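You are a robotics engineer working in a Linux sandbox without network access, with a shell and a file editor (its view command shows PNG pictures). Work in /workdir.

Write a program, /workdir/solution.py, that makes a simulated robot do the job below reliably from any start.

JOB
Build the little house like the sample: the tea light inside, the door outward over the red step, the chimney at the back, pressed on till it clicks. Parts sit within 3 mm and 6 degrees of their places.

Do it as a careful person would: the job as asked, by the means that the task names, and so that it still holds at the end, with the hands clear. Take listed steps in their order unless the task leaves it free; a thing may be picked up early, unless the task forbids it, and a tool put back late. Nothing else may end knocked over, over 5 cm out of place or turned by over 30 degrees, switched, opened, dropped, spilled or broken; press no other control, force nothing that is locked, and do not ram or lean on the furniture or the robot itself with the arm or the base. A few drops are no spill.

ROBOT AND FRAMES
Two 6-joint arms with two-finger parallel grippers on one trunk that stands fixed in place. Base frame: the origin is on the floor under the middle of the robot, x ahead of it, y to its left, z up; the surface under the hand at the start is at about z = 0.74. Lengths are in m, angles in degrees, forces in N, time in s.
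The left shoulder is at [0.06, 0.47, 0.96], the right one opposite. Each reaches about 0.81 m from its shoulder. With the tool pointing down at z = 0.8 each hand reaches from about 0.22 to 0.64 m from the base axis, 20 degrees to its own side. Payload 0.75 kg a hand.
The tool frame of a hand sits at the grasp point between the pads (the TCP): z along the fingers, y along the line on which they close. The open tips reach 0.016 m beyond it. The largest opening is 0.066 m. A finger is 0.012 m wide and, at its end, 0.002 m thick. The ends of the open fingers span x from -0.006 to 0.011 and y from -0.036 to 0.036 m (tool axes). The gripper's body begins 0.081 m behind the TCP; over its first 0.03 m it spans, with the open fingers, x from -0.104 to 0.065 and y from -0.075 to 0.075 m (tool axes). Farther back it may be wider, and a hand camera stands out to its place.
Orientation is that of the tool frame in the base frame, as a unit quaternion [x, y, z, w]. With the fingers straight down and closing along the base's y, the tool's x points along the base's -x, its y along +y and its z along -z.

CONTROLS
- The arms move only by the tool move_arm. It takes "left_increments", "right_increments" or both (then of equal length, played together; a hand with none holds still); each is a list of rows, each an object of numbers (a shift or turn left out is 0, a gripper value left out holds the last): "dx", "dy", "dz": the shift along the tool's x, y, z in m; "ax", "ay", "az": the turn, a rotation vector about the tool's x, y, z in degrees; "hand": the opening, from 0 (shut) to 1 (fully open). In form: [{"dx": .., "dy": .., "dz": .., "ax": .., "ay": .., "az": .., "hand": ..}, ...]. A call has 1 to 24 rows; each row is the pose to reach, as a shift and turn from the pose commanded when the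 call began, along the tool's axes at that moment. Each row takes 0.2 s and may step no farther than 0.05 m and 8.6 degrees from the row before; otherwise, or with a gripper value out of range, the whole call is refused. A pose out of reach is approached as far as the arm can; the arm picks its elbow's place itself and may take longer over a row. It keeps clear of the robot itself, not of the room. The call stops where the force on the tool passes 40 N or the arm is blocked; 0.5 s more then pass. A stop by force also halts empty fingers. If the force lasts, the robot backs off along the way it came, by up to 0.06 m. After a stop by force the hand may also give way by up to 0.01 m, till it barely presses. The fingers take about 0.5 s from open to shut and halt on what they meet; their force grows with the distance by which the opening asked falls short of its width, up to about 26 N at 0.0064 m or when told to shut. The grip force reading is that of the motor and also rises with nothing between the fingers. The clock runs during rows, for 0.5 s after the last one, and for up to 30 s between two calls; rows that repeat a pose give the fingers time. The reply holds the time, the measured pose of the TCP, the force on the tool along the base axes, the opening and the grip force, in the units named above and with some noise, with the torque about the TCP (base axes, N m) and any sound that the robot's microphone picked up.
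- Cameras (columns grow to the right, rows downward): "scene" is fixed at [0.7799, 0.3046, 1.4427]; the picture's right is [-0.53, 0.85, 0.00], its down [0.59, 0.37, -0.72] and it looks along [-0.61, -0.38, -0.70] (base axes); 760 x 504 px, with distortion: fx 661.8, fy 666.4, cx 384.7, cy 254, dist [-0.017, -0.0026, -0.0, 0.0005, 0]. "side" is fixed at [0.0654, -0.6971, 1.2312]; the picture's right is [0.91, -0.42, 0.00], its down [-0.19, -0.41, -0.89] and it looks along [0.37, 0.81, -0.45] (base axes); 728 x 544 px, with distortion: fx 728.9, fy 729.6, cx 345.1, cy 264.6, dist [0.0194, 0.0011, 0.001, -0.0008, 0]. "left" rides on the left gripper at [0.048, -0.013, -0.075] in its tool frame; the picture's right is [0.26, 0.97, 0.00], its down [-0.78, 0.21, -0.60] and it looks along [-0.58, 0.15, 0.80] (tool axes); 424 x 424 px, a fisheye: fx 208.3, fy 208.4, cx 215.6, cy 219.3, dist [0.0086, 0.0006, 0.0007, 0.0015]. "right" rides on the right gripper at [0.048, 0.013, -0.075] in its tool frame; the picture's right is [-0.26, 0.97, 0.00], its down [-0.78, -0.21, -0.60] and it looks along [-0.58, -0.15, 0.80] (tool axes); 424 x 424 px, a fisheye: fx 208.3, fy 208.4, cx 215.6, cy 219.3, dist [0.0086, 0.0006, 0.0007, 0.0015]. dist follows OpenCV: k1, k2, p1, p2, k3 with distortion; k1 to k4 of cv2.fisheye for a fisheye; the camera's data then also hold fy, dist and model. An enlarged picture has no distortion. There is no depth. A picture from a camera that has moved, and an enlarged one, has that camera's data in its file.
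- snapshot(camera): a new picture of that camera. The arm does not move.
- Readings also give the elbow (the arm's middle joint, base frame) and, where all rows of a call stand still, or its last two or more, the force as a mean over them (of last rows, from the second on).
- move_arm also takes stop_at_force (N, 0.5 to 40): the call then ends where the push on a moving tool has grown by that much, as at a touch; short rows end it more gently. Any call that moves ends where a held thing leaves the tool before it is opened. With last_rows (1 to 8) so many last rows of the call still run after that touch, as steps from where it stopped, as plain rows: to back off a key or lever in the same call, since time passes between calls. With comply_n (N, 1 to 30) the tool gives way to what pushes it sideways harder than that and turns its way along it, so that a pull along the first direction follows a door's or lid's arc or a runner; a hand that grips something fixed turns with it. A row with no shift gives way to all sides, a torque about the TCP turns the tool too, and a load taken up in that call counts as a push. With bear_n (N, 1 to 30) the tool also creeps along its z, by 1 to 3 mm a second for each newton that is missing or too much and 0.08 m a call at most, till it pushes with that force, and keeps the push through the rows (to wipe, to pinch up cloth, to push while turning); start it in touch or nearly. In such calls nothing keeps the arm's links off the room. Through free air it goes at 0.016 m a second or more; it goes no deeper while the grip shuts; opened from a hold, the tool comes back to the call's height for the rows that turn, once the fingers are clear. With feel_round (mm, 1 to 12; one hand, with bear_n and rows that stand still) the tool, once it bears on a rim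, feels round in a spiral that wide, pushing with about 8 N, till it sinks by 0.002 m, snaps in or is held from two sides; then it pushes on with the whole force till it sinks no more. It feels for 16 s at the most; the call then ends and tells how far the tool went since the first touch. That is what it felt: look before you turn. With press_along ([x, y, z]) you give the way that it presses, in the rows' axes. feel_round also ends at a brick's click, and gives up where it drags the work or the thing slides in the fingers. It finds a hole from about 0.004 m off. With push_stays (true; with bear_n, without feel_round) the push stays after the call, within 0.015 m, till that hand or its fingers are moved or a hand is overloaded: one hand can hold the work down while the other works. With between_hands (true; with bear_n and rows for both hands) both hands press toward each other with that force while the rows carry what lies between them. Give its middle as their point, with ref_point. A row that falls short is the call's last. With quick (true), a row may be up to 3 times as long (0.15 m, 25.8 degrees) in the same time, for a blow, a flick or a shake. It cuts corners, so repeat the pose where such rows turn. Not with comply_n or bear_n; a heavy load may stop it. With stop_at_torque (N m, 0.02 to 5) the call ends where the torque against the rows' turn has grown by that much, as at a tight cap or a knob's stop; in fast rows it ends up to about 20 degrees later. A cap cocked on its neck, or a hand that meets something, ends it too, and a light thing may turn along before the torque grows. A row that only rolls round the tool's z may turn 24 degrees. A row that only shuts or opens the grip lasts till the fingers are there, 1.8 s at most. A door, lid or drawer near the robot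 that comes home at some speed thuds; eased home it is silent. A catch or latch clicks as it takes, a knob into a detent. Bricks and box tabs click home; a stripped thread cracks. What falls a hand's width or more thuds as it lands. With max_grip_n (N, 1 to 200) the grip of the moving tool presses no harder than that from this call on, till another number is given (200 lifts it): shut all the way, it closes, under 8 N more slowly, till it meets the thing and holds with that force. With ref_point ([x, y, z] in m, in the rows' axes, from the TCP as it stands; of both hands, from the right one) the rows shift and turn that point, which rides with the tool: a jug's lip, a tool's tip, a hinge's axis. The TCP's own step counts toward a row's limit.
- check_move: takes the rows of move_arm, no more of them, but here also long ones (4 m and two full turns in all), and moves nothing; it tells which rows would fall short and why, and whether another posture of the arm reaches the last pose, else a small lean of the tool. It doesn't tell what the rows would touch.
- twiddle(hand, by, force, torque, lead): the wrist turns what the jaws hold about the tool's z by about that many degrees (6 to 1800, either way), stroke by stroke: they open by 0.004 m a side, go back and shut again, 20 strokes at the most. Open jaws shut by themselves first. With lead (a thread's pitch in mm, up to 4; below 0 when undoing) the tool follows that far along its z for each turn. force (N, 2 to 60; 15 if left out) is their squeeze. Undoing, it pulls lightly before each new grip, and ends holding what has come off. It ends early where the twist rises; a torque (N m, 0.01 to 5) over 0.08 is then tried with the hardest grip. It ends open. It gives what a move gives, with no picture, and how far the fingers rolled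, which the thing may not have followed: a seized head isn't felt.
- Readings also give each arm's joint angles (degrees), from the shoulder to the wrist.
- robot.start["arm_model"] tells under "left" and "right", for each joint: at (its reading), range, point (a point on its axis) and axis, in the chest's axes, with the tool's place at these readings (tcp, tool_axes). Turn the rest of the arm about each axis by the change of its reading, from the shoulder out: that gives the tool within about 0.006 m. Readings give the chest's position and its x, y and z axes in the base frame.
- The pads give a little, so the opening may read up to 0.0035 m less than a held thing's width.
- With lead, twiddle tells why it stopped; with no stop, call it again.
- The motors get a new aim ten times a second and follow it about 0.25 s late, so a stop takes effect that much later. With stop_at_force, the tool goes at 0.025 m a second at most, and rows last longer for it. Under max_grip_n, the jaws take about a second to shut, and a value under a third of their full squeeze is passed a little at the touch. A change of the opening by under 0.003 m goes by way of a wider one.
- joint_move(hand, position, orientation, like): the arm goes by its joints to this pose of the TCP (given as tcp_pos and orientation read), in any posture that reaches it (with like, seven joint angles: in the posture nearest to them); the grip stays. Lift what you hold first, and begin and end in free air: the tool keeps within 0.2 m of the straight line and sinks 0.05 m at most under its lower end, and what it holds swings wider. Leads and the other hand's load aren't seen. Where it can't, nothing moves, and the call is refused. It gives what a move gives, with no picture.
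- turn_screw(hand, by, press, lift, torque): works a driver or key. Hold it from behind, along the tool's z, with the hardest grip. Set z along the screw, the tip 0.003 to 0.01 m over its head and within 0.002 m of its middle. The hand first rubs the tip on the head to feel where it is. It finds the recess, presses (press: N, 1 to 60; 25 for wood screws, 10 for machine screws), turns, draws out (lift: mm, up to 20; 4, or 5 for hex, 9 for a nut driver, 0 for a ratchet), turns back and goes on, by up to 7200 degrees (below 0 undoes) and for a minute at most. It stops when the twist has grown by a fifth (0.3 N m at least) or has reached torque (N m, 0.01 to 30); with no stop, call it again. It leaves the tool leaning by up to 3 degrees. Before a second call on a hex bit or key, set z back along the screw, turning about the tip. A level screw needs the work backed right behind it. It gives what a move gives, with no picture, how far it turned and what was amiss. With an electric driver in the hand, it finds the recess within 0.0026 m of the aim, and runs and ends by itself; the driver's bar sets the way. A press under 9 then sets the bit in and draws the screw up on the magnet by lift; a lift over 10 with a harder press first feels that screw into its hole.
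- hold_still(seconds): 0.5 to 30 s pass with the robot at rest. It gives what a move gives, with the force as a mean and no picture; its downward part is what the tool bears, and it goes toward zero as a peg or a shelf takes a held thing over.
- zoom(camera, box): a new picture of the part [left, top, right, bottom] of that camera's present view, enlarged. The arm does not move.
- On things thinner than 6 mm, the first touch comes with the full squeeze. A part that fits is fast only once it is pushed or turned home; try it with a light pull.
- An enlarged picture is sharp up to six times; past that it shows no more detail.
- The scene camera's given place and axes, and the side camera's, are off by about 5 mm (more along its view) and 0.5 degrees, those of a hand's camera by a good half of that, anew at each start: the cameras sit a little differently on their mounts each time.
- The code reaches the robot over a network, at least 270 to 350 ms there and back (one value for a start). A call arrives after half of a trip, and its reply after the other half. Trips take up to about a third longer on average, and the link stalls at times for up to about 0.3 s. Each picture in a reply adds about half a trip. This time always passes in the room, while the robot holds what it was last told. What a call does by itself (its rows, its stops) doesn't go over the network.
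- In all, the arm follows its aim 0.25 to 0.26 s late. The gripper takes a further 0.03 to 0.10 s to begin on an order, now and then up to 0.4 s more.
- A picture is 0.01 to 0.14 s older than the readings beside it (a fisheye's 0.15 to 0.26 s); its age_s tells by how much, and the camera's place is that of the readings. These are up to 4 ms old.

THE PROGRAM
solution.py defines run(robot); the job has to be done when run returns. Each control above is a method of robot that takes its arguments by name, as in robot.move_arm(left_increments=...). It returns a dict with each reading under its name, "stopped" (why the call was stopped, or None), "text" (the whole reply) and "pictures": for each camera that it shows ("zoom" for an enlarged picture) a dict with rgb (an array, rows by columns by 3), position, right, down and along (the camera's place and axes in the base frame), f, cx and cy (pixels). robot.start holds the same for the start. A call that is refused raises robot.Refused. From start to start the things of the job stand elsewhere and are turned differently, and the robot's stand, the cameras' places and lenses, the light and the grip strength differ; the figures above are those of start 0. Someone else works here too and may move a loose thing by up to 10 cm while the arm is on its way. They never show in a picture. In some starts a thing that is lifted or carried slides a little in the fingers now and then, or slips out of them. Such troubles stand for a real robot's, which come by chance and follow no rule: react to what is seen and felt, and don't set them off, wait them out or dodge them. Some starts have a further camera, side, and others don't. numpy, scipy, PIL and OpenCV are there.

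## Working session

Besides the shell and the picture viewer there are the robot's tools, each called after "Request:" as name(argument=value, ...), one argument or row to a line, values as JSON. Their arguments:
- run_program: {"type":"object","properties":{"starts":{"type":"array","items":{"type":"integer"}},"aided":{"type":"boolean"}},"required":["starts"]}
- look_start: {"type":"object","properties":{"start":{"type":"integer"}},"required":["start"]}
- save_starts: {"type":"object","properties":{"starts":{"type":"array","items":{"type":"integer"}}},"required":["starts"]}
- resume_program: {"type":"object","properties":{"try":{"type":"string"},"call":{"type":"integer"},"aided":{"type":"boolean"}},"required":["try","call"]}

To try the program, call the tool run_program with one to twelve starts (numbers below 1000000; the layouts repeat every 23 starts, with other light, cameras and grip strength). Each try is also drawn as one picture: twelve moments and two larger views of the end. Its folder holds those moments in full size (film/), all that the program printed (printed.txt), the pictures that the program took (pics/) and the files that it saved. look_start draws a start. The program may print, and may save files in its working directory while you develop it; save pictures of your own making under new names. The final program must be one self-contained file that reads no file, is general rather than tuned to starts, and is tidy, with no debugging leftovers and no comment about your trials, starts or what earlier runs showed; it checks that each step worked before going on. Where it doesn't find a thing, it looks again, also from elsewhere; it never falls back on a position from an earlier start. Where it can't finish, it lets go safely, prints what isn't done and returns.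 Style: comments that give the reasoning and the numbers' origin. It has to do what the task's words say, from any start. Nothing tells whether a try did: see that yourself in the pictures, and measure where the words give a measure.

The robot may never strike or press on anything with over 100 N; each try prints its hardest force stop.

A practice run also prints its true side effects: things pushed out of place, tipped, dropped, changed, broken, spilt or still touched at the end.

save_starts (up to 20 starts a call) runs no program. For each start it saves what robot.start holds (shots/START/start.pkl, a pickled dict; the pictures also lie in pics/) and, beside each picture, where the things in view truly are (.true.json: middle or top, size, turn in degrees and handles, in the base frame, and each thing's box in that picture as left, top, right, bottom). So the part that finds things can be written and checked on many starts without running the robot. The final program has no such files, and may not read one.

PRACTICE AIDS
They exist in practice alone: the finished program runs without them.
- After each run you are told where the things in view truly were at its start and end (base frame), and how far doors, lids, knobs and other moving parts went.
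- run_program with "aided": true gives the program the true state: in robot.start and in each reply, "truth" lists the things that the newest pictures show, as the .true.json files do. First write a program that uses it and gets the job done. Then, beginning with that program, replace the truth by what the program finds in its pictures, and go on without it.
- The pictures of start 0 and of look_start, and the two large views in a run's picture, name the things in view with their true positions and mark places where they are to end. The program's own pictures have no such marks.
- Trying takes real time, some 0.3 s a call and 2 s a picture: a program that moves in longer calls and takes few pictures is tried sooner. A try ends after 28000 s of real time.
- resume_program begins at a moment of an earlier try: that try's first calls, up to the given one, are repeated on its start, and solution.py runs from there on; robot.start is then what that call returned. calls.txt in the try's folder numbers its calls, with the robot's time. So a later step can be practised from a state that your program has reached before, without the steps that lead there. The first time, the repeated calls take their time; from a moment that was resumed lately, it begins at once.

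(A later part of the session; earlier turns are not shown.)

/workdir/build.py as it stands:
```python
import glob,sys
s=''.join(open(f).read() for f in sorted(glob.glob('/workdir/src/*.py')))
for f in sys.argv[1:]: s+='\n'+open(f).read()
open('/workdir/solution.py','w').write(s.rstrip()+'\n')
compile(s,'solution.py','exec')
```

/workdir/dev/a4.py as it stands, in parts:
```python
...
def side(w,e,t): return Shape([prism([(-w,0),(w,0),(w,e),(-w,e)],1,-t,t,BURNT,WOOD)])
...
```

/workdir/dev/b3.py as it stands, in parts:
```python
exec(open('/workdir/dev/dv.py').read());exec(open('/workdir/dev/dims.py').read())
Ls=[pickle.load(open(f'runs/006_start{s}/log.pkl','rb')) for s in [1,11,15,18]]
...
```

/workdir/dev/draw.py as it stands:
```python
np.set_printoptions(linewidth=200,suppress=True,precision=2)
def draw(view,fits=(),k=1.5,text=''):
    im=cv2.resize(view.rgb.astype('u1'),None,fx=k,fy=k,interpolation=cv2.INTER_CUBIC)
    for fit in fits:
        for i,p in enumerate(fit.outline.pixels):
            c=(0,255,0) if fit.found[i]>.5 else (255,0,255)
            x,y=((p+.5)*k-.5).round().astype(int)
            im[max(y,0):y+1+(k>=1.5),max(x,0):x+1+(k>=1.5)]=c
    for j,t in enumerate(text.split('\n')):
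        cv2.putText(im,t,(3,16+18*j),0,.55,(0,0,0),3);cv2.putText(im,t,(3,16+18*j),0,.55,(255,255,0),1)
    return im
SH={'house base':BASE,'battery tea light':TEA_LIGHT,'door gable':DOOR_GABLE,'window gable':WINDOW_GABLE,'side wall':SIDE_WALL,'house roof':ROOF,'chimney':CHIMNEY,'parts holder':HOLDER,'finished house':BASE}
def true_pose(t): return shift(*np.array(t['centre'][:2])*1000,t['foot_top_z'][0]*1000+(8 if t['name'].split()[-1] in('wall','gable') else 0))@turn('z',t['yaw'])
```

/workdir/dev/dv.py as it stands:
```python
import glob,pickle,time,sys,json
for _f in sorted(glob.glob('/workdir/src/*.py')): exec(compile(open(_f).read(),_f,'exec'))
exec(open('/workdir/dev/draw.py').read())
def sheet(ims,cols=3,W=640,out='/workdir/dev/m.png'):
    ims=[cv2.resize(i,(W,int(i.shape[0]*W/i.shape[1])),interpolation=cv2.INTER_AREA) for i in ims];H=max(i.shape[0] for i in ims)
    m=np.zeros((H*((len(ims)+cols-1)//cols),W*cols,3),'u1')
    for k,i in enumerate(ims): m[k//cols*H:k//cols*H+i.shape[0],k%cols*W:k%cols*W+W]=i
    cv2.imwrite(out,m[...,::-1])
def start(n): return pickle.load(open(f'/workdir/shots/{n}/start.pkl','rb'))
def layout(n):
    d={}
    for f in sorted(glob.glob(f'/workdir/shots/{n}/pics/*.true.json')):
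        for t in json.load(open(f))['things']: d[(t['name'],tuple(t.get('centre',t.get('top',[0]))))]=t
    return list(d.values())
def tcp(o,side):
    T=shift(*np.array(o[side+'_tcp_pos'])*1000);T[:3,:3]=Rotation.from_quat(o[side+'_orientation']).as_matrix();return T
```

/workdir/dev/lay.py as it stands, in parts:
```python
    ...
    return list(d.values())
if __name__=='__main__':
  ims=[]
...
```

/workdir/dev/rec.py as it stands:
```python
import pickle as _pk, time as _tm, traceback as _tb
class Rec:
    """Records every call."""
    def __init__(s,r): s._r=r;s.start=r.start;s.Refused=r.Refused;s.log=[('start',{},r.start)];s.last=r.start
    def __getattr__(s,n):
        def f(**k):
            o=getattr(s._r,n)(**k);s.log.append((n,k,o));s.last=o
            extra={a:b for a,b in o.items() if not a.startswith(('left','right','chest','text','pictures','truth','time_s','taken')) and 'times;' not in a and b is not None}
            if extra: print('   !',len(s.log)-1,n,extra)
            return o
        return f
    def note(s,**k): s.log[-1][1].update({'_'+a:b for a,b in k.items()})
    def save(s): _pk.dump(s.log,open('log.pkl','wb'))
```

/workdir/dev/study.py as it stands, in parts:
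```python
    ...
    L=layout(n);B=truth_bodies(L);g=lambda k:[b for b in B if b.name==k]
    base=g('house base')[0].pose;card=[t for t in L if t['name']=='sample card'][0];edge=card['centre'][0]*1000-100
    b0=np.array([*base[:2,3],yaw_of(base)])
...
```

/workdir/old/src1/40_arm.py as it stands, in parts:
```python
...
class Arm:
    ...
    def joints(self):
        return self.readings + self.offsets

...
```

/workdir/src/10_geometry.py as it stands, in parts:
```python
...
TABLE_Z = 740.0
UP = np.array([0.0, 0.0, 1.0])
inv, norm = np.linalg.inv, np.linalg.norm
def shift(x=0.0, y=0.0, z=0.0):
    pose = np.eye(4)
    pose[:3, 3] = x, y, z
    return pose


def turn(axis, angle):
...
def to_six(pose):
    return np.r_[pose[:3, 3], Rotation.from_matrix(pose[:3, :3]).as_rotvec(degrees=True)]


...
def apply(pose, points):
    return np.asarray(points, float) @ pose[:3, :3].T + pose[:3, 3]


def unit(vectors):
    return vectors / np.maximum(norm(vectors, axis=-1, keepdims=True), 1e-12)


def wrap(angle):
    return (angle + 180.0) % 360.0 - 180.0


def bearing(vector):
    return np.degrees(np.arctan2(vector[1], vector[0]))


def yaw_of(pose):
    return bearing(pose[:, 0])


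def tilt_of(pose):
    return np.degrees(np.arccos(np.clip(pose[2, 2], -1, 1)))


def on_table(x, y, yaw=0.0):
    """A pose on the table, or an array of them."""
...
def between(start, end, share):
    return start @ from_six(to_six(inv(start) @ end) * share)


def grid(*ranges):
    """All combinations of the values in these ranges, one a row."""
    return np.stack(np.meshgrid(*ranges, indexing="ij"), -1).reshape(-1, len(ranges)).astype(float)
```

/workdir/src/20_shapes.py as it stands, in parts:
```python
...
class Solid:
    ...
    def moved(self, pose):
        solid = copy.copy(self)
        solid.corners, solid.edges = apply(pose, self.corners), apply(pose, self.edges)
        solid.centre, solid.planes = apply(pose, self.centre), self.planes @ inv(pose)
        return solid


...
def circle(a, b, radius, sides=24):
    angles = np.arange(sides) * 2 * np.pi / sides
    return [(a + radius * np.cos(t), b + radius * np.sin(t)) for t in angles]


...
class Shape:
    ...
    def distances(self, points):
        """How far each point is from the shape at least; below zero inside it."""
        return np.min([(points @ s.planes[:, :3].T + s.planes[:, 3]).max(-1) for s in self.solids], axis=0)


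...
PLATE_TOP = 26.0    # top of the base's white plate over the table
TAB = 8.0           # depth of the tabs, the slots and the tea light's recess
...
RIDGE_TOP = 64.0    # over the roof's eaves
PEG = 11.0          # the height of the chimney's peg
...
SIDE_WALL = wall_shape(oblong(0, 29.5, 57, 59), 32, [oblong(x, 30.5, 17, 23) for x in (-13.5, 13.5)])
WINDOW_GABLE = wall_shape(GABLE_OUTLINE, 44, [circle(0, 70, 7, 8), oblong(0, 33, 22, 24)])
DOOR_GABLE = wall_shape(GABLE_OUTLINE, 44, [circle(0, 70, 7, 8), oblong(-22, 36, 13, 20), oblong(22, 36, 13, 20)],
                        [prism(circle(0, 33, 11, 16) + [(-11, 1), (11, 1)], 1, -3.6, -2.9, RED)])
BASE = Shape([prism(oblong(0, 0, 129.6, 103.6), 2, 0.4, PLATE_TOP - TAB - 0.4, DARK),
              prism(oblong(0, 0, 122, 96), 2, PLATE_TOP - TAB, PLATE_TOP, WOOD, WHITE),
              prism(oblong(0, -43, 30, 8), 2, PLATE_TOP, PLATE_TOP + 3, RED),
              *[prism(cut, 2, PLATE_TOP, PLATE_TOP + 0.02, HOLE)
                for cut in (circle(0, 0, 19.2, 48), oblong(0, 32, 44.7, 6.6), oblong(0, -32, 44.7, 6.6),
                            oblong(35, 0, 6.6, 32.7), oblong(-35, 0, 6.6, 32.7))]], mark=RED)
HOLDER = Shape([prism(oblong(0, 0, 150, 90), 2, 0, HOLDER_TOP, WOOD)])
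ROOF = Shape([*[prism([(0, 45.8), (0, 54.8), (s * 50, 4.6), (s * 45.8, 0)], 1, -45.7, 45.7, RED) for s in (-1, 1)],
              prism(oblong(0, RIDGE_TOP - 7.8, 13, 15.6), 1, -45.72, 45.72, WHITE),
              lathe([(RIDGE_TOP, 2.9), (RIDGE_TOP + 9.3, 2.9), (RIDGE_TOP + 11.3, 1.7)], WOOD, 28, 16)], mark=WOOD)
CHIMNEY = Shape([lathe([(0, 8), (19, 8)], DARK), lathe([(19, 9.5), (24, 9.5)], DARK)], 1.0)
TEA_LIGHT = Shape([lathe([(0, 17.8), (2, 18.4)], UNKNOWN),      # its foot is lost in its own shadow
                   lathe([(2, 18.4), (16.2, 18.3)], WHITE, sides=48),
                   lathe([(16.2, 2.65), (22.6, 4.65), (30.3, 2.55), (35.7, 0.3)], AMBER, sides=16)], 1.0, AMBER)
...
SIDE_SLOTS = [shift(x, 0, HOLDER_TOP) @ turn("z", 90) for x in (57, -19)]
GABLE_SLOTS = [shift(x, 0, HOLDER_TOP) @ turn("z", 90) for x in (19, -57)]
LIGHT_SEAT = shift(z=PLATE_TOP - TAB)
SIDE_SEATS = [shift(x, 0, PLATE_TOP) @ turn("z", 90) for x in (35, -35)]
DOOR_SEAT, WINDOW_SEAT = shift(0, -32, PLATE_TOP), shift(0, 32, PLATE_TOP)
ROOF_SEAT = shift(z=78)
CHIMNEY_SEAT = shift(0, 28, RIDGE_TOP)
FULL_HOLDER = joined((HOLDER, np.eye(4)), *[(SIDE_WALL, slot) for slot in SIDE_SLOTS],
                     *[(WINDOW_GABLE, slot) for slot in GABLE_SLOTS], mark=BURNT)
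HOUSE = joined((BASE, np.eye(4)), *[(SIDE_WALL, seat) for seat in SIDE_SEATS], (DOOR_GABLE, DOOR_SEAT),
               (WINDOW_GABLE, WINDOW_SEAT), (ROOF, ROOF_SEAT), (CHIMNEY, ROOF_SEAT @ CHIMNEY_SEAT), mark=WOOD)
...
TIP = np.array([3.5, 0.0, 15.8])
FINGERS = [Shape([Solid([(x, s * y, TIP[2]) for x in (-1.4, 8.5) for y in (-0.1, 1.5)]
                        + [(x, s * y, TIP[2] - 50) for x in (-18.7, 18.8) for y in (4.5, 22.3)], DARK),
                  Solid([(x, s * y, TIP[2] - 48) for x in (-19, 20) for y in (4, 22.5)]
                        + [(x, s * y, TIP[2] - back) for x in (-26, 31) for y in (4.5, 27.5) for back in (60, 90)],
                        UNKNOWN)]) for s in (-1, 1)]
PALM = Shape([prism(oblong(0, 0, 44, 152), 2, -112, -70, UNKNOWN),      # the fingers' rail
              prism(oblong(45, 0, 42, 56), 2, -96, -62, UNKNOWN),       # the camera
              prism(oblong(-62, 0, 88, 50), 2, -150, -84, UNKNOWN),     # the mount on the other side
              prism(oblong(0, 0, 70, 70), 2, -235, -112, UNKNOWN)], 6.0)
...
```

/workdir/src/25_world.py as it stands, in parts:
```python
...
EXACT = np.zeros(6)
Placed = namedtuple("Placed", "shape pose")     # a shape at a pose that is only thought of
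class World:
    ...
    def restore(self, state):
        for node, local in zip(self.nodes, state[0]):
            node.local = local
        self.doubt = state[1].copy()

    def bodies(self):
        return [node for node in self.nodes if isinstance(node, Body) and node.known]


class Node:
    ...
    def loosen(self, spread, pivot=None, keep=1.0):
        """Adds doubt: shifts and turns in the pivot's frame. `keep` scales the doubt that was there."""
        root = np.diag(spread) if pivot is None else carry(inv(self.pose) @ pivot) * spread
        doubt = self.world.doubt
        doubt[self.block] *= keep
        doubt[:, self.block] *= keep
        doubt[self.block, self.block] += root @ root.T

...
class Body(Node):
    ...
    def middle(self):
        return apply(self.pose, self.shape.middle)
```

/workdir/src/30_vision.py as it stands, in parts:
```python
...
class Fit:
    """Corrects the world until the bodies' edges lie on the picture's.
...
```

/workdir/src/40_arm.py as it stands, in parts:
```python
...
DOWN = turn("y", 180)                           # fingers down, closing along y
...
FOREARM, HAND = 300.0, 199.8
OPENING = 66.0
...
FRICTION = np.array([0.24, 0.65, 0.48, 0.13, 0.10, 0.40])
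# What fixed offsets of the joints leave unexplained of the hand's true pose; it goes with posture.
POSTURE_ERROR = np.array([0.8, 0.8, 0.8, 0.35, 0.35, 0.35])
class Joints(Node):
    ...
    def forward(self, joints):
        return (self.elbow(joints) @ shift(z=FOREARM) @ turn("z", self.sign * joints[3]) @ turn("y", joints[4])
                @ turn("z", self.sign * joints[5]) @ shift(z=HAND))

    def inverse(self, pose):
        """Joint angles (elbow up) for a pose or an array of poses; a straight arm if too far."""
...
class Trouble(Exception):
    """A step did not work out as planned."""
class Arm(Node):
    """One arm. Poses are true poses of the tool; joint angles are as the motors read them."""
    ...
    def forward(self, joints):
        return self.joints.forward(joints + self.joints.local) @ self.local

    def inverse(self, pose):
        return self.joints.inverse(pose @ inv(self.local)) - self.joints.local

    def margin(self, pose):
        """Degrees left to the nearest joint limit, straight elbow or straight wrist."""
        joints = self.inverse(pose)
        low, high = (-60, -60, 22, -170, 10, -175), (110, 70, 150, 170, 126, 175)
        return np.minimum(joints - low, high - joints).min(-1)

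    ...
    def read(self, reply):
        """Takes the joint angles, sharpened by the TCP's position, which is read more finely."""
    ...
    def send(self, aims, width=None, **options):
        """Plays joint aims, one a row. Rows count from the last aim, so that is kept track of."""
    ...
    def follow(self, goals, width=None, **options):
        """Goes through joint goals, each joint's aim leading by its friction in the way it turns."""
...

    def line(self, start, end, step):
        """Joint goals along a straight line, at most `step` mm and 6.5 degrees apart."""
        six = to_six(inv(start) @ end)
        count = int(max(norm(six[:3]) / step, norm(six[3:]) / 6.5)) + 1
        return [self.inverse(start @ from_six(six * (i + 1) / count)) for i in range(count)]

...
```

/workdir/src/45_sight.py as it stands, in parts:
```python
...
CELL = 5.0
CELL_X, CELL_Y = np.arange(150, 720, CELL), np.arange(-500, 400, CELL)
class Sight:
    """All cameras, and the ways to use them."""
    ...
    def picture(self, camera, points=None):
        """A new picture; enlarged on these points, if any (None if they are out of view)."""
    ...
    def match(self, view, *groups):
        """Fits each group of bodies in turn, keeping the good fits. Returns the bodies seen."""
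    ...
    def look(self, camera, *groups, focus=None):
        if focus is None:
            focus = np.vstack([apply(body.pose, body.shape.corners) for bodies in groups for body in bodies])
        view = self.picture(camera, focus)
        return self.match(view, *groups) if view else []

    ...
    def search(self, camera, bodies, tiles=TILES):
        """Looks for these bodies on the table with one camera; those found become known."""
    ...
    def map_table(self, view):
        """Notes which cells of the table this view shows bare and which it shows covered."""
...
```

```bash
cd /workdir && python3 - <<'E'
s=open('src/40_arm.py').read()
a=s.index('    def line(self')
s=s[:a]+'''    def within_reach(self, pose):
        """The pose, drawn towards the shoulder if the elbow would have to be too straight."""
        out = apply(pose, (0, 0, -HAND)) - self.joints.shoulder
        return shift(*-unit(out) * max(norm(out) - LONGEST_SPAN, 0)) @ pose

    def line(self, start, end, step):
        """Joint goals along a straight line, at most `step` mm and 6 degrees apart."""
        six = to_six(inv(start) @ end)
        count = int(max(norm(six[:3]) / step, norm(six[3:]) / 6)) + 1
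        return [self.inverse(self.within_reach(between(start, end, (i + 1) / count))) for i in range(count)]

    def swing(self, start, end, step):
        """Joint goals from one set of angles to another, at most `step` mm and 7 degrees apart."""
        poses = [self.forward(q) for q in np.linspace(start, end, 9)]
        sixes = np.array([to_six(inv(a) @ b) for a, b in zip(poses, poses[1:])])
        count = int(8 * max(norm(sixes[:, :3], axis=1).max() / step, norm(sixes[:, 3:], axis=1).max() / 7)) + 1
        return list(np.linspace(start, end, count + 1)[1:])

    def move(self, pose, step=15.0):
        goals = self.line(self.forward(self.goal), pose, step)
        self.follow(goals + goals[-1:])

    def glide(self, pose, step=1.5):
        """A slow move with shaking aims. The shake hardly moves the joints, but it frees them from
        friction, and as it fades they come to rest close to their goals."""
        if self.margin(pose) < -MARGIN_SPARE:
            raise Trouble(f"the {self.side} arm does not reach there")
        goals = self.line(self.forward(self.goal), pose, step)
        sizes = [1.0] * len(goals) + [*np.linspace(1, 0.45, 9), 0.0]
        self.goal, self.lead = goals[-1], np.zeros(6)
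        self.send([goal + SHAKE * (-1) ** i * size for i, (goal, size) in enumerate(zip(goals + goals[-1:] * 10, sizes))])

    def steer(self, pose, tolerance=0.7, point=TIP, tries=4):
        """Comes to rest in free air with a point of the tool's frame on its goal."""
        if norm((pose - self.forward(self.goal))[:3, 3]) > 8:
            self.move(pose, 8.0)
        for gain in (0.7, 0.5, 0.4, 0.4, 0.4, 0.4)[:tries]:
            self.glide(pose, 4.0)
            self.trim = self.trim + gain * (self.joints.readings - self.goal)
            if norm((apply(self.pose, point) - apply(pose, point)) * (1, 1, 0.4)) < tolerance:
                return

    def grip(self, width):
        self.send([self.goal + self.lead] * 2, width)

    def relax(self):
        """Takes the aims back to where the joints are, so that nothing springs on letting go."""
        self.glide(self.pose, 5.0)


'''
s=s.replace('''# What fixed offsets''','''SHAKE = FRICTION * (1.6, -1.5, 1.6, 3, 3, 1.8)
LONGEST_SPAN = 598.0    # from shoulder to wrist, with the elbow still bent by 18 degrees
MARGIN_SPARE = 7.0      # plans keep this many degrees more off the joints' limits than moves must
# What fixed offsets''')
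s=s.replace('''(-60, -60, 22, -170, 10, -175), (110, 70, 150, 170, 126, 175)''','''(-60, -60, 36, -165, 15, -168), (110, 75, 150, 165, 120, 168)''')
open('src/40_arm.py','w').write(s)
E
cat > src/50_plan.py <<'E'
# ----------------------------------------------------------------------------------------------
# Planning: grasps, ways through the air, and a place for the base.
# ----------------------------------------------------------------------------------------------

Grasp = namedtuple("Grasp", "pose cost width opening")      # the pose is the tool's, in the thing's frame
LIFT = 20.0     # a grasp must stay within reach this far up, so that parts go in and out straight


def grasps(tips, headings, width, opening, best_lean):
    """Pinches with the fingertips at these points. The hand may lean over to its camera's side:
    that adds reach, and the camera then sees a held part from its end."""
    return [Grasp(turn("z", heading) @ shift(*tip) @ turn("y", -lean) @ DOWN @ shift(*-TIP),
                  ((lean - best_lean) / 30) ** 2 + 0.15 * i, width, opening)
            for i, tip in enumerate(tips) for heading in headings for lean in range(0, 36, 5)]


ROUND = range(0, 360, 30)
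# The fingers flare, so between the gables in the holder they take only a side wall's top.
SIDE_GRASPS = grasps([(0, 0, 45), (-7, 0, 47), (-13, 0, 49)], (0, 180), 6, 14, 15)
GABLE_GRASPS = grasps([(0, 0, 74)], (0, 180), 6, 20, 15)
ROOF_GRASPS = grasps([(0, 0, RIDGE_TOP - 10)], (90, 270), 13, 28, 5)
LIGHT_GRASPS = grasps([(0, 0, 11.5)], ROUND, 37, 52, 0)
CHIMNEY_GRASPS = grasps([(0, 0, 17)], ROUND, 19, 34, -10)
# The base is pinched through two opposite slots, with a fingertip in the middle of each.
BASE_GRASPS = (grasps([(0, 0, PLATE_TOP - 4.5)], (0, 180), 57.4, 61, 0)
               + grasps([(0, 0, PLATE_TOP - 4.5)], (90, 270), 63.4, OPENING, -5))


class Thing(Body):
    """A body on the table. A part of the house also has seats: equally good poses on its home,
    which it reaches by going `depth` mm straight down."""

    def __init__(self, world, name, shape, grasp_list=(), home=None, seat=None, turns=(0,), depth=0.0):
        super().__init__(world, name, shape)
        self.grasps, self.home, self.depth, self.done = grasp_list, home, depth, False
        self.seats = [seat @ turn("z", angle) for angle in turns] if home else []
        self.rests = [turn("z", angle) for angle in ((0,) if turns is ROUND else range(0, 360, 20))]

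    def seats_on_base(self):
        return [self.home.seats[0] @ seat for seat in self.seats] if self.home.home else self.seats


def clearance(movers, obstacles):
    """The least gap between two lists of placed shapes and down to the table; 40 mm if wider."""
    gap = 40.0
    for shape, pose in movers:
        gap = min(gap, apply(pose, shape.corners)[:, 2].min() - TABLE_Z)
        for other, other_pose in obstacles:
            if norm(apply(pose, shape.middle) - apply(other_pose, other.middle)) < shape.radius + other.radius + gap:
                relative = inv(other_pose) @ pose
                gap = min(gap, other.distances(apply(relative, shape.feelers)).min(),
                          shape.distances(apply(inv(relative), other.feelers)).min())
    return gap


def hand_at(pose, opening):
    return [Placed(PALM, pose), *(Placed(f, pose @ shift(y=s * opening / 2)) for f, s in zip(FINGERS, (-1, 1)))]


def obstacles_of(world, *but):
    return [Placed(b.shape, b.pose) for b in world.bodies() if isinstance(b, Thing) and b not in but]


def plan_transfer(arms, thing, targets):
    """The best (arm, grasp, index of the target) to take a thing to one of these poses, or None."""
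    tools, options = np.array([grasp.pose for grasp in thing.grasps]), []
    for arm in arms:
        for index, target in enumerate(targets):
            poses = np.array([shift(z=z) @ pose @ tools for pose in (thing.pose, target) for z in (0, LIFT)])
            margins, spins = arm.margin(poses).min(0), np.abs(arm.inverse(poses)[..., 5]).mean(0)
            options += [(grasp.cost + max(10 - margin, 0) / 20 + spin / 400, arm, grasp, index)
                        for grasp, margin, spin in zip(thing.grasps, margins, spins) if margin > 0]
    best, least, obstacles = None, np.inf, obstacles_of(thing.world, thing)
    for cost, arm, grasp, index in sorted(options, key=lambda option: option[0])[:80]:
        if cost < least:
            gaps = np.array([clearance(hand_at(pose @ grasp.pose, grasp.opening), obstacles)
                             for pose in (thing.pose, targets[index])])
            cost += 0.2 * np.maximum(6 - gaps, 0).sum()
            if gaps.min() > 0.3 and cost < least:
                best, least = (arm, grasp, index), cost
    return best


def plan_way(arm, goal, obstacles, opening):
    """Joint goals that go straight up, over and straight down: the lowest such way that is clear."""
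    start = arm.forward(arm.goal)
    step = 22.0 if arm.held else 32.0

    def gap(pose):
        load = [Placed(arm.held.shape, pose @ arm.held.local)] if arm.held else []
        return clearance(hand_at(pose, opening) + load, obstacles)

    for height in np.arange(min(start[2, 3], goal[2, 3]), TABLE_Z + 380, 20):
        first, last = (shift(z=max(height - pose[2, 3], 0)) @ pose for pose in (start, goal))
        up, down = arm.line(start, first, 15.0), arm.line(last, goal, 15.0)
        over = arm.swing(up[-1], arm.inverse(arm.within_reach(last)), step)
        if all(gap(arm.forward(joints)) > 20 for joints in [up[-1], *over]):
            return up + over + over[-1:] + down + down[-1:]
    raise Trouble(f"the {arm.side} arm has no clear way")


def footprint_gap(sites, body):
    """The gap, seen from above, between a body and the base at each site (x, y, yaw)."""
    corners = apply(body.pose, body.shape.corners)[:, :2]
    hull = corners[ConvexHull(corners).vertices] @ (1, 1j)
    rim = np.concatenate([np.linspace(a, b, int(abs(b - a) / 12) + 1, endpoint=False)
                          for a, b in zip(hull, np.roll(hull, 1))])
    local = (rim - (sites[:, :1] + 1j * sites[:, 1:2])) * np.exp(-1j * np.radians(sites[:, 2:]))
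    half = BASE.corners.max(0)
    return np.maximum(np.abs(local.real) - half[0], np.abs(local.imag) - half[1]).min(1)


def site_of(body):
    return np.array([*body.pose[:2, 3], yaw_of(body.pose)])


def in_the_way(start, sites, body):
    """Whether the base would come too near a body when it slides from `start` to each site."""
    least = min(12.0, footprint_gap(start[None], body)[0] - 1)
    return np.any([footprint_gap(start + share * (sites - start), body) < least
                   for share in np.linspace(0.1, 1, 10)], axis=0)


def reach_cost(arms, part, base_poses):
    """For each pose of the base, the cost of the best grasp that reaches the part and its seat."""
    wrists = np.array([apply(grasp.pose, (0, 0, -HAND)) for grasp in part.grasps])
    costs, best = np.array([grasp.cost for grasp in part.grasps]), np.full(len(base_poses), np.inf)

    def spans(arm, poses):
        shoulder = (inv(poses) @ (*arm.joints.shoulder - LIFT * UP, 1))[..., None, :3]
        return norm(wrists - shoulder, axis=-1)

    for arm in arms:
        picks = spans(arm, part.pose) < LONGEST_SPAN - 9
        for seat in part.seats_on_base():
            # The base won't come to lie exactly where it is meant to, so keep more in hand there.
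            places = spans(arm, base_poses @ seat) < LONGEST_SPAN - 18
            best = np.minimum(best, np.where(picks & places, costs, np.inf).min(1))
    return best


def plan_site(arms, base, parts, fixed, covered):
    """Where to slide the base so that some arm can bring each part; None if there is no such place.

    Short slides and upright grasps are preferred, and ways along which no part has to be cleared.
    `covered(points)` tells where the table is not bare.
    """
    start = site_of(base)
    moves = grid(range(-260, 121, 10), range(-200, 261, 10), range(-150, 151, 10))
    sites, costs = start + moves, norm(moves[:, :2], axis=1) / 150 + np.abs(moves[:, 2]) / 70

    def add(extra):
        keep = np.isfinite(costs + extra)
        return sites[keep], (costs + extra)[keep]

    underside = grid(np.linspace(-65, 65, 7), np.linspace(-52, 52, 6), [0], [1])
    sites, costs = add(np.where(covered(on_table(*sites.T)[:, :2, 3]), np.inf, 0))
    for part in sorted(parts, key=lambda part: len(part.grasps) * len(part.seats)):
        sites, costs = add(reach_cost(arms, part, on_table(*sites.T)))
    for body in fixed:
        sites, costs = add(np.where(in_the_way(start, sites, body), np.inf, 0))
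    for part in parts:
        if part.parent is None:
            sites, costs = add(in_the_way(start, sites, part) * (1 + part.shape.radius / 25))
    for share in (0.5, 1):
        poses = on_table(*(start + share * (sites - start)).T)
        sites, costs = add(25 * covered((underside @ poses.transpose(0, 2, 1))[..., :2]).mean(1))

    state = base.world.state()
    try:
        for site in sites[np.argsort(costs)[:150]]:
            base.local = on_table(*site)
            gone = [part for part in parts if part.parent is None and in_the_way(start, site[None], part)[0]]
            if all_in_reach(arms, base, parts, gone):
                return site
        return None
    finally:
        base.world.restore(state)


def all_in_reach(arms, base, parts, gone=()):
    """Whether each part can be brought to the base as it stands, once the `gone` ones are cleared."""
    for part in gone:
        part.known = False
    result = all(plan_transfer(arms, part, [base.pose @ seat for seat in part.seats_on_base()]) for part in parts)
    for part in gone:
        part.known = True
    return result


def plan_slide(arms, base, site, obstacles):
    """The (arm, grasp, poses of the base) that get farthest along the way to a site."""
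    start = site_of(base)
    count = int(max(norm((site - start)[:2]) / 8, abs(site[2] - start[2]) / 4)) + 2
    way, options = on_table(*np.linspace(start, site, count).T), []
    for arm in arms:
        for grasp in base.grasps:
            margins = arm.margin(shift(z=LIFT) @ way @ grasp.pose)
            length = 0
            while (length < count and margins[length] > 0
                   and clearance(hand_at(way[length] @ grasp.pose, grasp.opening), obstacles) > 6):
                length += 1
            if length > 1:
                cost = grasp.cost + max(10 - margins[:length].min(), 0) / 20 - 8 * length / count
                options.append((cost + abs(arm.inverse(way[0] @ grasp.pose)[5]) / 400, arm, grasp, way[:length]))
    if not options:
        raise Trouble("no arm can take hold of the base")
    return min(options, key=lambda option: option[0])[1:]


E
cat > src/60_job.py <<'E'
# ----------------------------------------------------------------------------------------------
# The job.
# ----------------------------------------------------------------------------------------------

# How far off a thing may be (shifts and turns in its own frame; for a held one, at the fingertips).
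IN_SLOT = np.array([0.3, 0.25, 0.1, 1.5, 0.2, 0.6])
NUDGED = np.array([1.5, 1.5, 0.0, 0.0, 0.0, 1.0])
LET_GO = np.array([1.0, 1.0, 1.5, 2.5, 2.5, 2.0])
PINCHED = np.array([1.5, 0.3, 1.5, 1.5, 2.5, 1.5])


class Builder:
    def __init__(self, robot):
        self.world = world = World()
        self.arms = [Arm(robot, world, side) for side in ("left", "right")]
        self.sight = Sight(robot, world, self.arms)
        self.sample = Thing(world, "sample", HOUSE)
        self.holder = Thing(world, "holder", FULL_HOLDER)
        self.base = base = Thing(world, "base", BASE, BASE_GRASPS)
        self.light = Thing(world, "tea light", TEA_LIGHT, LIGHT_GRASPS, base, LIGHT_SEAT, ROUND, TAB)
        self.sides = [Thing(world, "side wall", SIDE_WALL, SIDE_GRASPS, base, seat, (0, 180), TAB)
                      for seat in SIDE_SEATS]
        self.door = Thing(world, "door gable", DOOR_GABLE, GABLE_GRASPS, base, DOOR_SEAT, (0,), TAB)
        self.window = Thing(world, "window gable", WINDOW_GABLE, GABLE_GRASPS, base, WINDOW_SEAT, (0, 180), TAB)
        self.roof = Thing(world, "roof", ROOF, ROOF_GRASPS, base, ROOF_SEAT)
        self.chimney = Thing(world, "chimney", CHIMNEY, CHIMNEY_GRASPS, self.roof, CHIMNEY_SEAT, ROUND, PEG)
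        # The side walls go before the gables: between two gables they would have only 0.5 mm to spare.
        self.parts = [self.light, *self.sides, self.door, self.window, self.roof, self.chimney]

    def things(self):
        return [body for body in self.world.bodies() if isinstance(body, Thing)]

    def family(self, thing):
        """The thing with all that it stands on and all that stands on that."""
        def root(body):
            return root(body.parent) if isinstance(body.parent, Thing) else body
        return [body for body in self.things() if root(body) is root(thing)]

    # Getting about

    def travel(self, arm, goal, opening=None):
        """Takes an arm to a pose, after the other one has made room."""
        for other in self.arms:
            if other is not arm:
                self.park(other)
        self.go(arm, goal, opening)

    def go(self, arm, goal, opening=None):
        obstacles = obstacles_of(self.world, arm.held)
        arm.follow(plan_way(arm, goal, obstacles, max(arm.width, opening or 0)))
        if opening is not None and abs(opening - arm.width) > 0.5:
            arm.grip(opening)

    def park(self, arm):
        pose = shift(290, 0.9 * arm.joints.shoulder[1], 1060) @ DOWN
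        if norm((arm.pose - pose)[:3, 3]) > 50:
            self.go(arm, pose)

    def look_from(self, arm, target, offset):
        """Brings a hand's camera to an offset from a point on the table and takes a wide picture."""
        heading = bearing(np.r_[target, 0] + offset - arm.joints.shoulder)
        pose = on_table(*target) @ shift(*offset) @ turn("z", heading) @ turn("y", 10) @ DOWN
        self.travel(arm, pose @ shift(*-arm.eye.local[:3, 3]))
        return self.look_round(arm)

    def look_round(self, arm):
        """A wide picture of all that stands on the table, which corrects the arm's offsets."""
        view = self.sight.picture(arm.side)
        if self.sight.match(view, [thing for thing in self.things() if thing is not arm.held]):
            self.sight.map_table(view)
        return view

    # Finding things

    def survey(self):
        for arm in self.arms:
            self.park(arm)
        self.find(self.sample, self.base, self.holder, self.roof, self.light, self.chimney)
        for camera in self.sight.fixed:
            self.sight.map_table(self.sight.picture(camera))
        self.holder.shape = HOLDER
        for wall, slot in zip([*self.sides, self.door, self.window], SIDE_SLOTS + GABLE_SLOTS):
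            wall.put(self.holder.pose @ slot, IN_SLOT, self.holder)
            wall.known = True
        for arm, thing in zip(self.arms, (self.holder, self.base)):
            self.look_from(arm, thing.middle[:2], (-90, -60, 270))
            for opening in (OPENING, 30):
                arm.grip(opening)
                self.sight.look(arm.side, arm.fingers, focus=apply(arm.pose, grid((-15, 20), (-55, 55), (-10, 16))))
            self.look_round(arm)
            self.sight.look(arm.side, self.family(thing))

    def find(self, *things):
        for camera in self.sight.fixed:
            missing = [thing for thing in things if not thing.known]
            if missing:
                self.sight.search(camera, missing)
        missing = [thing.name for thing in things if not thing.known]
        if missing:
            raise Trouble(f"not found: {', '.join(missing)}")

    def covered(self, points):
        """Whether something other than the job's things is on the table at these points, or no table."""
        corners = np.vstack([apply(thing.pose, thing.shape.corners)[:, :2] for thing in self.things()])
        sides = ConvexHull(corners).equations
        amid = (grid(CELL_X, CELL_Y, [1]) @ sides.T).max(1).reshape(len(CELL_X), -1) < 15
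        bare, not_bare = self.sight.votes
        free = (bare > 0) | ((not_bare == 0) & amid)
        i, j = (np.clip(((points[..., k] - cells[0]) / CELL).round().astype(int), 0, len(cells) - 1)
                for k, cells in enumerate((CELL_X, CELL_Y)))
        return ~free[i, j]

    # Taking and putting

    def take(self, arm, thing, grasp):
        """Closes the fingers on a thing, looking at it on the way down."""
        def over(height):
            return shift(z=height) @ thing.pose @ grasp.pose

        self.travel(arm, over(60), grasp.opening)
        self.look_round(arm)
        for height in (LIFT, 12):
            if thing not in self.sight.look(arm.side, self.family(thing)):
                raise Trouble(f"the {thing.name} is not where it was")
            arm.steer(over(height), 1.0)
        arm.glide(over(0))
        arm.grip(0)
        for body in self.family(thing):
            if body.parent is None:
                body.loosen(NUDGED)
        if not -3.5 < arm.width - grasp.width < 1.5:
            raise Trouble(f"the fingers missed the {thing.name}")

    def pick(self, arm, part, grasp):
        self.take(arm, part, grasp)
        part.put(arm.pose @ inv(grasp.pose), PINCHED, arm, arm.pose @ shift(*TIP))
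        arm.held = part
        arm.glide(shift(z=LIFT) @ arm.forward(arm.goal), 2.5)

    def watch(self, arm, home, target):
        """Measures the held part and the place where it is to go, in the same pictures."""
        part = arm.held
        groups = [self.family(home), [part]] if home else [[part]]
        focus = np.vstack([apply(part.pose, part.shape.corners), apply(target, grid((-45, 45), (-35, 35), [0]))])
        part.loosen(PINCHED / 2, arm.pose @ shift(*TIP))
        seen = [body for camera in (arm.side, *self.sight.fixed) for body in self.sight.look(camera, *groups, focus=focus)]
        for body in (part, home):
            if body and body not in seen:
                raise Trouble(f"the {body.name} is not where it was")

    def put(self, arm, home, seat, depth):
        """Lowers the held part on to a seat on its home, going `depth` mm into it."""
        part = arm.held

        def target():
            return home.pose @ seat if home else seat

        def over(height):
            return shift(z=height) @ target() @ inv(part.local)

        def height():
            return (part.pose - target())[2, 3]

        # A gable comes down outside the side walls and then moves in against them.
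        outward = unit((target() - home.pose)[:3, 3] * (1, 1, 0)) * 12 if part in (self.door, self.window) else 0 * UP
        self.travel(arm, shift(*outward) @ over(depth + 16))
        self.look_round(arm)
        self.watch(arm, home, target())
        for _ in range(8):
            foot = apply(part.local, (0, 0, part.shape.corners[:, 2].min()))
            arm.steer(over(depth + 4), 1.0, foot)
            self.watch(arm, home, target())
            arm.steer(over(depth + 3), 0.6, foot)
            if depth:
                arm.glide(over(depth - 4.5), 0.7)
                if height() > depth - 2:
                    continue
            arm.glide(over(-2), 1.0)
            if height() < (6 if part is self.chimney else 1.5):
                return
        raise Trouble(f"the {part.name} does not go in")

    def release(self, arm, home, opening):
        part = arm.held
        arm.relax()
        part.put(part.pose, LET_GO, home)
        arm.held = None
        arm.grip(opening)
        arm.glide(shift(z=LIFT) @ arm.forward(arm.goal), 2.5)
        arm.move(shift(z=25) @ arm.forward(arm.goal))
        if home:
            self.base.loosen(NUDGED)
        return part in [body for camera in (arm.side, *self.sight.fixed) for body in self.sight.look(camera, self.family(part))]

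    def press(self, arm):
        start = arm.forward(arm.goal)
        for depth in range(3, 19, 3):
            arm.glide(shift(z=-depth) @ start)

    def mount(self, part):
        plan = plan_transfer(self.arms, part, [part.home.pose @ seat for seat in part.seats])
        if plan is None:
            raise Trouble(f"no arm can bring the {part.name} to its place")
        arm, grasp, index = plan
        self.pick(arm, part, grasp)
        self.put(arm, part.home, part.seats[index], part.depth)
        if part is self.chimney:
            self.press(arm)
        self.release(arm, part.home, grasp.opening)
        part.done = True

    # Moving the base

    def set_aside(self, part, site):
        """Puts a loose part on a bare spot that the base won't pass on its way to a site."""
        start, here = site_of(self.base), part.pose
        way = [Placed(BASE, pose) for pose in on_table(*np.linspace(start, site, 6).T)]
        rim = np.array(circle(0, 0, part.shape.radius + 12) + circle(0, 0, part.shape.radius / 2))
        moves = grid(range(-200, 201, 15), range(-200, 201, 15), [0])
        for move in moves[np.argsort(norm(moves, axis=1))]:
            spot = shift(*move) @ here
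            if (self.covered(spot[:2, 3] + rim).any()
                    or clearance([Placed(part.shape, shift(z=0) @ spot)], way + obstacles_of(self.world, part), False) < 30):
                continue
            spots = [spot @ turn("z", angle) for angle in ROUND]
            plan = plan_transfer(self.arms, part, spots)
            if plan:
                arm, grasp, index = plan
                self.pick(arm, part, grasp)
                self.put(arm, None, spots[index], 0.0)
                self.release(arm, None, grasp.opening)
                return
        raise Trouble(f"there is no room to set the {part.name} aside")

    def slide_base(self, site):
        base = self.base
        arm, grasp, way = plan_slide(self.arms, base, site, obstacles_of(self.world, *self.family(base)))
        self.take(arm, base, grasp)
        arm.follow([arm.inverse(pose @ grasp.pose) for pose in [*way, way[-1]]])
        arm.glide(way[-1] @ grasp.pose)
        arm.relax()
        reached = arm.pose @ inv(grasp.pose)
        base.put(on_table(*reached[:2, 3], yaw_of(reached)), 3 * NUDGED)
        arm.grip(grasp.opening)
        arm.glide(shift(z=LIFT) @ arm.forward(arm.goal), 2.5)
        arm.move(shift(z=45) @ arm.forward(arm.goal))
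        if base not in self.sight.look(arm.side, self.family(base)):
            raise Trouble("the base is not where it was slid to")

    def bring_base_within_reach(self):
        """The holder is mostly out of the right arm's reach, and the base out of the left arm's."""
        for _ in range(6):
            parts = [part for part in self.parts if not part.done]
            if all_in_reach(self.arms, self.base, parts):
                return
            site = plan_site(self.arms, self.base, parts, [self.holder, self.sample], self.covered)
            if site is None:
                break
            blocking = [part for part in parts
                        if part.parent is None and in_the_way(site_of(self.base), site[None], part)[0]]
            if blocking:
                self.set_aside(blocking[0], site)
            else:
                self.slide_base(site)
        raise Trouble("the base cannot be brought within reach")

    def build(self):
        self.survey()
        if all_in_reach(self.arms, self.base, [self.light]):
            self.mount(self.light)
        self.bring_base_within_reach()
        for part in self.parts:
            if not part.done:
                self.mount(part)
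        for arm in self.arms:
            self.park(arm)


def run(robot):
    Builder(robot).build()
E
python3 - <<'E'
s=open('/workdir/src/50_plan.py').read()
s=s.replace('def clearance(movers, obstacles):','def clearance(movers, obstacles, table=True):').replace('''        gap = min(gap, apply(pose, shape.corners)[:, 2].min() - TABLE_Z)
''','''        if table:
            gap = min(gap, apply(pose, shape.corners)[:, 2].min() - TABLE_Z)
''')
open('/workdir/src/50_plan.py','w').write(s)
E
cat > dev/trace.py <<'E'
# development wrapper: logs what the program does into trace.txt and overlays into o/
import os as _os
_run=run;_T={'depth':0,'fits':[],'out':None}
def _p(*a):
    r=_T['robot'];print('%4d %4.0f'%(len(r.log)-1,_T.get('t',0)),'  '*_T['depth'],*a,file=_T['out'],flush=True)
def _nm(x): return getattr(x,'name',None) or getattr(x,'side',None) or ('G(lean %.0f hd %.0f tip %s)'%(180-tilt_of(x.pose),wrap(yaw_of(x.pose)+180),apply(x.pose,TIP).round()) if isinstance(x,Grasp) else x.round(1) if isinstance(x,np.ndarray) and x.ndim==1 else '')
def _step(cls,n):
    f=getattr(cls,n)
    def g(s,*a,**k):
        _T['b']=s;_p(n.upper(),*[_nm(x) for x in a]);_T['depth']+=1
        try: r=f(s,*a,**k)
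        except Trouble as e: _p('TROUBLE',e);raise
        finally: _T['depth']-=1
        if n=='mount': p=a[0];_p('=>',p.name,min((to_six(inv(p.home.pose@q)@p.pose) for q in p.seats),key=norm))
        if n in('survey','mount'): _p('cal',*[(x.side[0],x.joints.local) for x in s.arms])
        if n=='slide_base': _p('=>',site_of(s.base))
        return r
    setattr(cls,n,g)
for _n in 'survey find take put press release mount set_aside slide_base bring_base_within_reach recover hand_over tell_gables check right_up'.split():
    if hasattr(Builder,_n): _step(Builder,_n)
def _wrap(cls,n,after):
    f=getattr(cls,n)
    def g(s,*a,**k):
        r=f(s,*a,**k);after(s,r,*a,**k);return r
    setattr(cls,n,g)
def _glide(s,r,pose,*a,**k):
    pt=s.held.local[:3,3] if s.held else TIP
    _p('glide',apply(s.pose,pt)-apply(pose,pt),'F',s.force,'w %.1f'%s.width,'z %.1f'%(apply(pose,pt)[2]-740))
_wrap(Arm,'glide',_glide)
_wrap(Arm,'read',lambda s,r,reply:_T.update(t=reply['time_s']))
_fi=Fit.__init__
def _fit(s,view,bodies,*a,**k):
    b=bodies[0];r0=inv(view.pose)@b.pose;_fi(s,view,bodies,*a,**k);s.moved=to_six(inv(r0)@inv(view.pose)@b.pose);_T['fits'].append(s)
Fit.__init__=_fit
def _cam(s,view): return [k for k,m in s.mounts.items() if m is view.mount][0]
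def _save(view,fits,t):
    _os.makedirs('o',exist_ok=True);cv2.imwrite('o%03d.jpg'%view.call,draw(view,fits,1.5,'%d '%view.call+t)[...,::-1],[1,92])
def _match(s,r,view,*groups,**k):
    fits=_T['fits'];_T['fits']=[]
    t=['%s%s %.2f/%d %s'%(f.play.bodies[0].name,'+'*(len(f.play.bodies)>1),f.share(),len(f.found),f.moved.round(1)) for f in fits]
    miss=[b.name for g in groups for b in g if b not in r]
    _p('see',_cam(s,view)+('*' if view.lens=='fisheye' else ''),' | '.join(t),'MISS '+','.join(miss) if miss else '');_save(view,fits,'\n'.join(x.split('[')[0] for x in t))
_wrap(Sight,'match',_match)
def _try(s,r,view,body,*a,**k):
    fits=_T['fits'];_T['fits']=[];_p('try',_cam(s,view),body.name,'%.2f'%r,to_six(body.pose).round());_save(view,[max(fits,key=lambda f:f.share())],body.name)
_wrap(Sight,'try_poses',_try)
_wrap(Sight,'picture',lambda s,r,*a,**k:r and setattr(r,'call',len(_T['robot'].log)-1))
def run(robot):
    _T['robot']=robot=Rec(robot);_T['out']=open('trace.txt','w')
    try: _run(robot)
    except Exception: _p(_tb.format_exc());print(_tb.format_exc()[-300:])
    finally: robot.save()
E
python3 - <<'E'
s=open('/workdir/dev/rec.py').read()
s=s.replace("if extra: print('   !',len(s.log)-1,n,extra)","if extra: (_p if '_p' in globals() else print)('!!',n,extra)")
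open('/workdir/dev/rec.py','w').write(s)
E
cat > mk.sh <<'E'
cd /workdir && python3 build.py dev/draw.py dev/rec.py dev/trace.py "$@"
E
cat > dev/b4.py <<'E'
exec(open('/workdir/dev/dv.py').read())
def scene(n):
    class R: start=start(n)
    B=Builder(R);L=layout(n);sw=iter(B.sides)
    m={'house base':B.base,'battery tea light':B.light,'door gable':B.door,'window gable':B.window,'house roof':B.roof,'chimney':B.chimney,'finished house':B.sample}
    H=[t for t in L if t['name']=='parts holder' and t['centre'][1]>-.3][0];B.holder.shape=HOLDER;B.holder.put(true_pose(H),EXACT);B.holder.known=True
    for t in L:
        if t['name'] in m: m[t['name']].put(true_pose(t),EXACT);m[t['name']].known=True
    for w,s in zip([*B.sides,B.door,B.window],SIDE_SLOTS+GABLE_SLOTS): w.put(B.holder.pose@s,EXACT,B.holder);w.known=True
    card=[t for t in L if t['name']=='sample card'][0];c=np.array(card['centre'])*1000
    X,Y=np.meshgrid(CELL_X,CELL_Y,indexing='ij');bad=(X<c[0]-100)|((abs(X-c[0])<20)&(abs(Y-c[1])<42))
    B.sight.votes=np.array([~bad,bad]).astype(int);return B
lean=lambda g:'%.0f'%(180-tilt_of(g.pose))
if __name__=='__main__':
  for n in map(int,sys.argv[1:]):
    B=scene(n);t0=time.time();o=[]
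    def mount(p):
        a,g,i=plan_transfer(B.arms,p,[p.home.pose@s for s in p.seats]);gap=clearance(hand_at(p.pose@g.pose,g.opening),obstacles_of(B.world,p))
        o.append(p.name[:3]+':'+a.side[0]+lean(g)+('(%.0f,%.1f)'%(abs(apply(g.pose,TIP)[0]),gap) if p in B.sides else ''));p.put(p.home.pose@p.seats[i],EXACT,p.home);p.done=True
    def slide(site):
        a,g,way=plan_slide(B.arms,B.base,site,obstacles_of(B.world,*B.family(B.base)));s0=site_of(B.base);B.base.put(way[-1],EXACT);o.append('slide:%s%s%s%s'%(a.side[0],lean(g),(site-s0).round().astype(int),'' if norm(way[-1]-on_table(*site))<.01 else 'PART'))
    def put(arm,home,seat,d): o.append('aside:'+arm.held.name+str((seat-arm.held.pose)[:2,3]));arm.held.put(seat,EXACT)
    B.mount=mount;B.slide_base=slide;B.survey=lambda:0;B.park=lambda a:0;B.pick=lambda a,p,g:setattr(a,'held',p);B.put=put;B.release=lambda a,*k:setattr(a,'held',None)
    try: B.build()
    except Exception as e: o.append(repr(e))
    print(n,'%.0fs'%(time.time()-t0),*o,flush=True)
E
OMP_NUM_THREADS=1 timeout 550 python3 dev/b4.py $(seq 0 11) > dev/o1.txt & OMP_NUM_THREADS=1 timeout 550 python3 dev/b4.py $(seq 12 22) > dev/o2.txt; wait; cat dev/o1.txt dev/o2.txt
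```

```text
0 3s tea:r15 slide:r10[-30 100 -10] sid:l25(7,6.3) sid:l25(7,6.3) doo:l25 win:l15 roo:r20 TypeError('cannot unpack non-iterable NoneType object')
1 7s tea:r0 aside:chimney[-20. -80.] slide:r0[-160   50   40] sid:l25(7,6.3) sid:l25(7,6.3) doo:l15 win:l15 roo:r5 chi:r0
2 26s tea:r15 aside:roof[-35. -35.] aside:chimney[-80. -80.] slide:r15[-200   90  -50] sid:l25(7,6.3) sid:l25(7,6.3) doo:l20 win:l15 roo:r5 chi:r10
3 4s tea:l20 slide:r15[-50  40 -20] sid:l25(7,6.3) sid:l25(7,6.3) doo:l25 win:l15 roo:r20 chi:l5
4 4s tea:r0 slide:r0[-50 150   0] sid:r25(7,6.3) sid:l25(7,6.3) doo:r15 win:l25 roo:r5 chi:r5
5 2s tea:r10 slide:r10[-80  40 -10] sid:l25(7,6.3) sid:l25(7,6.3) doo:l20 win:l15 roo:r10 chi:l0
6 1s tea:r0 sid:r25(7,6.3) sid:r25(7,6.3) doo:r10 win:r35 roo:r5 chi:r0
7 2s tea:r15 slide:r20[-100   10    0] sid:l25(7,6.3) sid:l25(7,6.3) doo:l15 win:l15 roo:r5 chi:l15
8 1s tea:r10 sid:l25(7,6.3) sid:l20(13,7.6) doo:l15 win:l35 roo:r20 chi:r10
9 1s tea:r15 slide:r20[-170   80    0] sid:l25(7,6.3) sid:l25(7,6.3) doo:l10 win:l20 roo:r10 chi:r5
10 2s tea:r15 slide:r15[-200   60  -30] sid:l25(7,6.3) sid:l25(7,6.3) doo:l25 win:l15 roo:r5 chi:r5
11 3s tea:r0 slide:r0[-80  80  20] sid:r25(7,6.3) sid:l25(7,6.3) doo:l35 win:l20 roo:r5 TypeError('cannot unpack non-iterable NoneType object')
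12 2s tea:r5 slide:r5[-90   0   0] sid:l25(7,6.3) sid:l25(7,6.3) doo:l15 win:l15 roo:r5 chi:r5
13 2s tea:r15 slide:r15[-70  20 -30] sid:l35(0,5.9) sid:l15(7,5.1) doo:l15 win:l30 roo:r15 chi:r15
14 3s tea:l10 slide:l10[-60 -10   0] sid:l25(7,6.3) sid:l25(7,6.3) doo:l15 win:l15 roo:r10 chi:r5
15 3s tea:r0 slide:r0[-30  10   0] sid:r25(7,6.3) sid:l25(7,6.3) doo:l15 win:l20 roo:r5 chi:r5
16 1s tea:r5 sid:r30(7,7.6) sid:l25(7,6.3) doo:l15 win:l25 roo:r15 chi:r20
17 3s tea:r10 aside:chimney[-80.  -5.] slide:r10[-160  100  -70] sid:r35(0,5.9) sid:l25(7,6.3) doo:l20 win:l15 roo:r5 chi:r10
18 1s tea:r0 sid:r15(7,5.1) sid:r25(7,6.3) doo:r15 win:r35 roo:r5 chi:r0
19 3s tea:r5 slide:r5[-100   80  -10] sid:l25(7,6.3) sid:l25(7,6.3) doo:l15 win:l15 roo:r10 chi:l10
20 1s tea:r15 slide:r20[-210   30    0] sid:r25(7,6.3) sid:l25(7,6.3) doo:l20 win:l35 roo:r5 chi:r0
21 1s tea:r0 sid:r25(7,6.3) sid:r25(7,6.3) doo:r15 win:r30 roo:r5 chi:r0
22 2s tea:r0 slide:r0[-70  10 -10] sid:r25(7,6.3) sid:l25(7,6.3) doo:r30 win:l25 roo:r5 chi:r0
```

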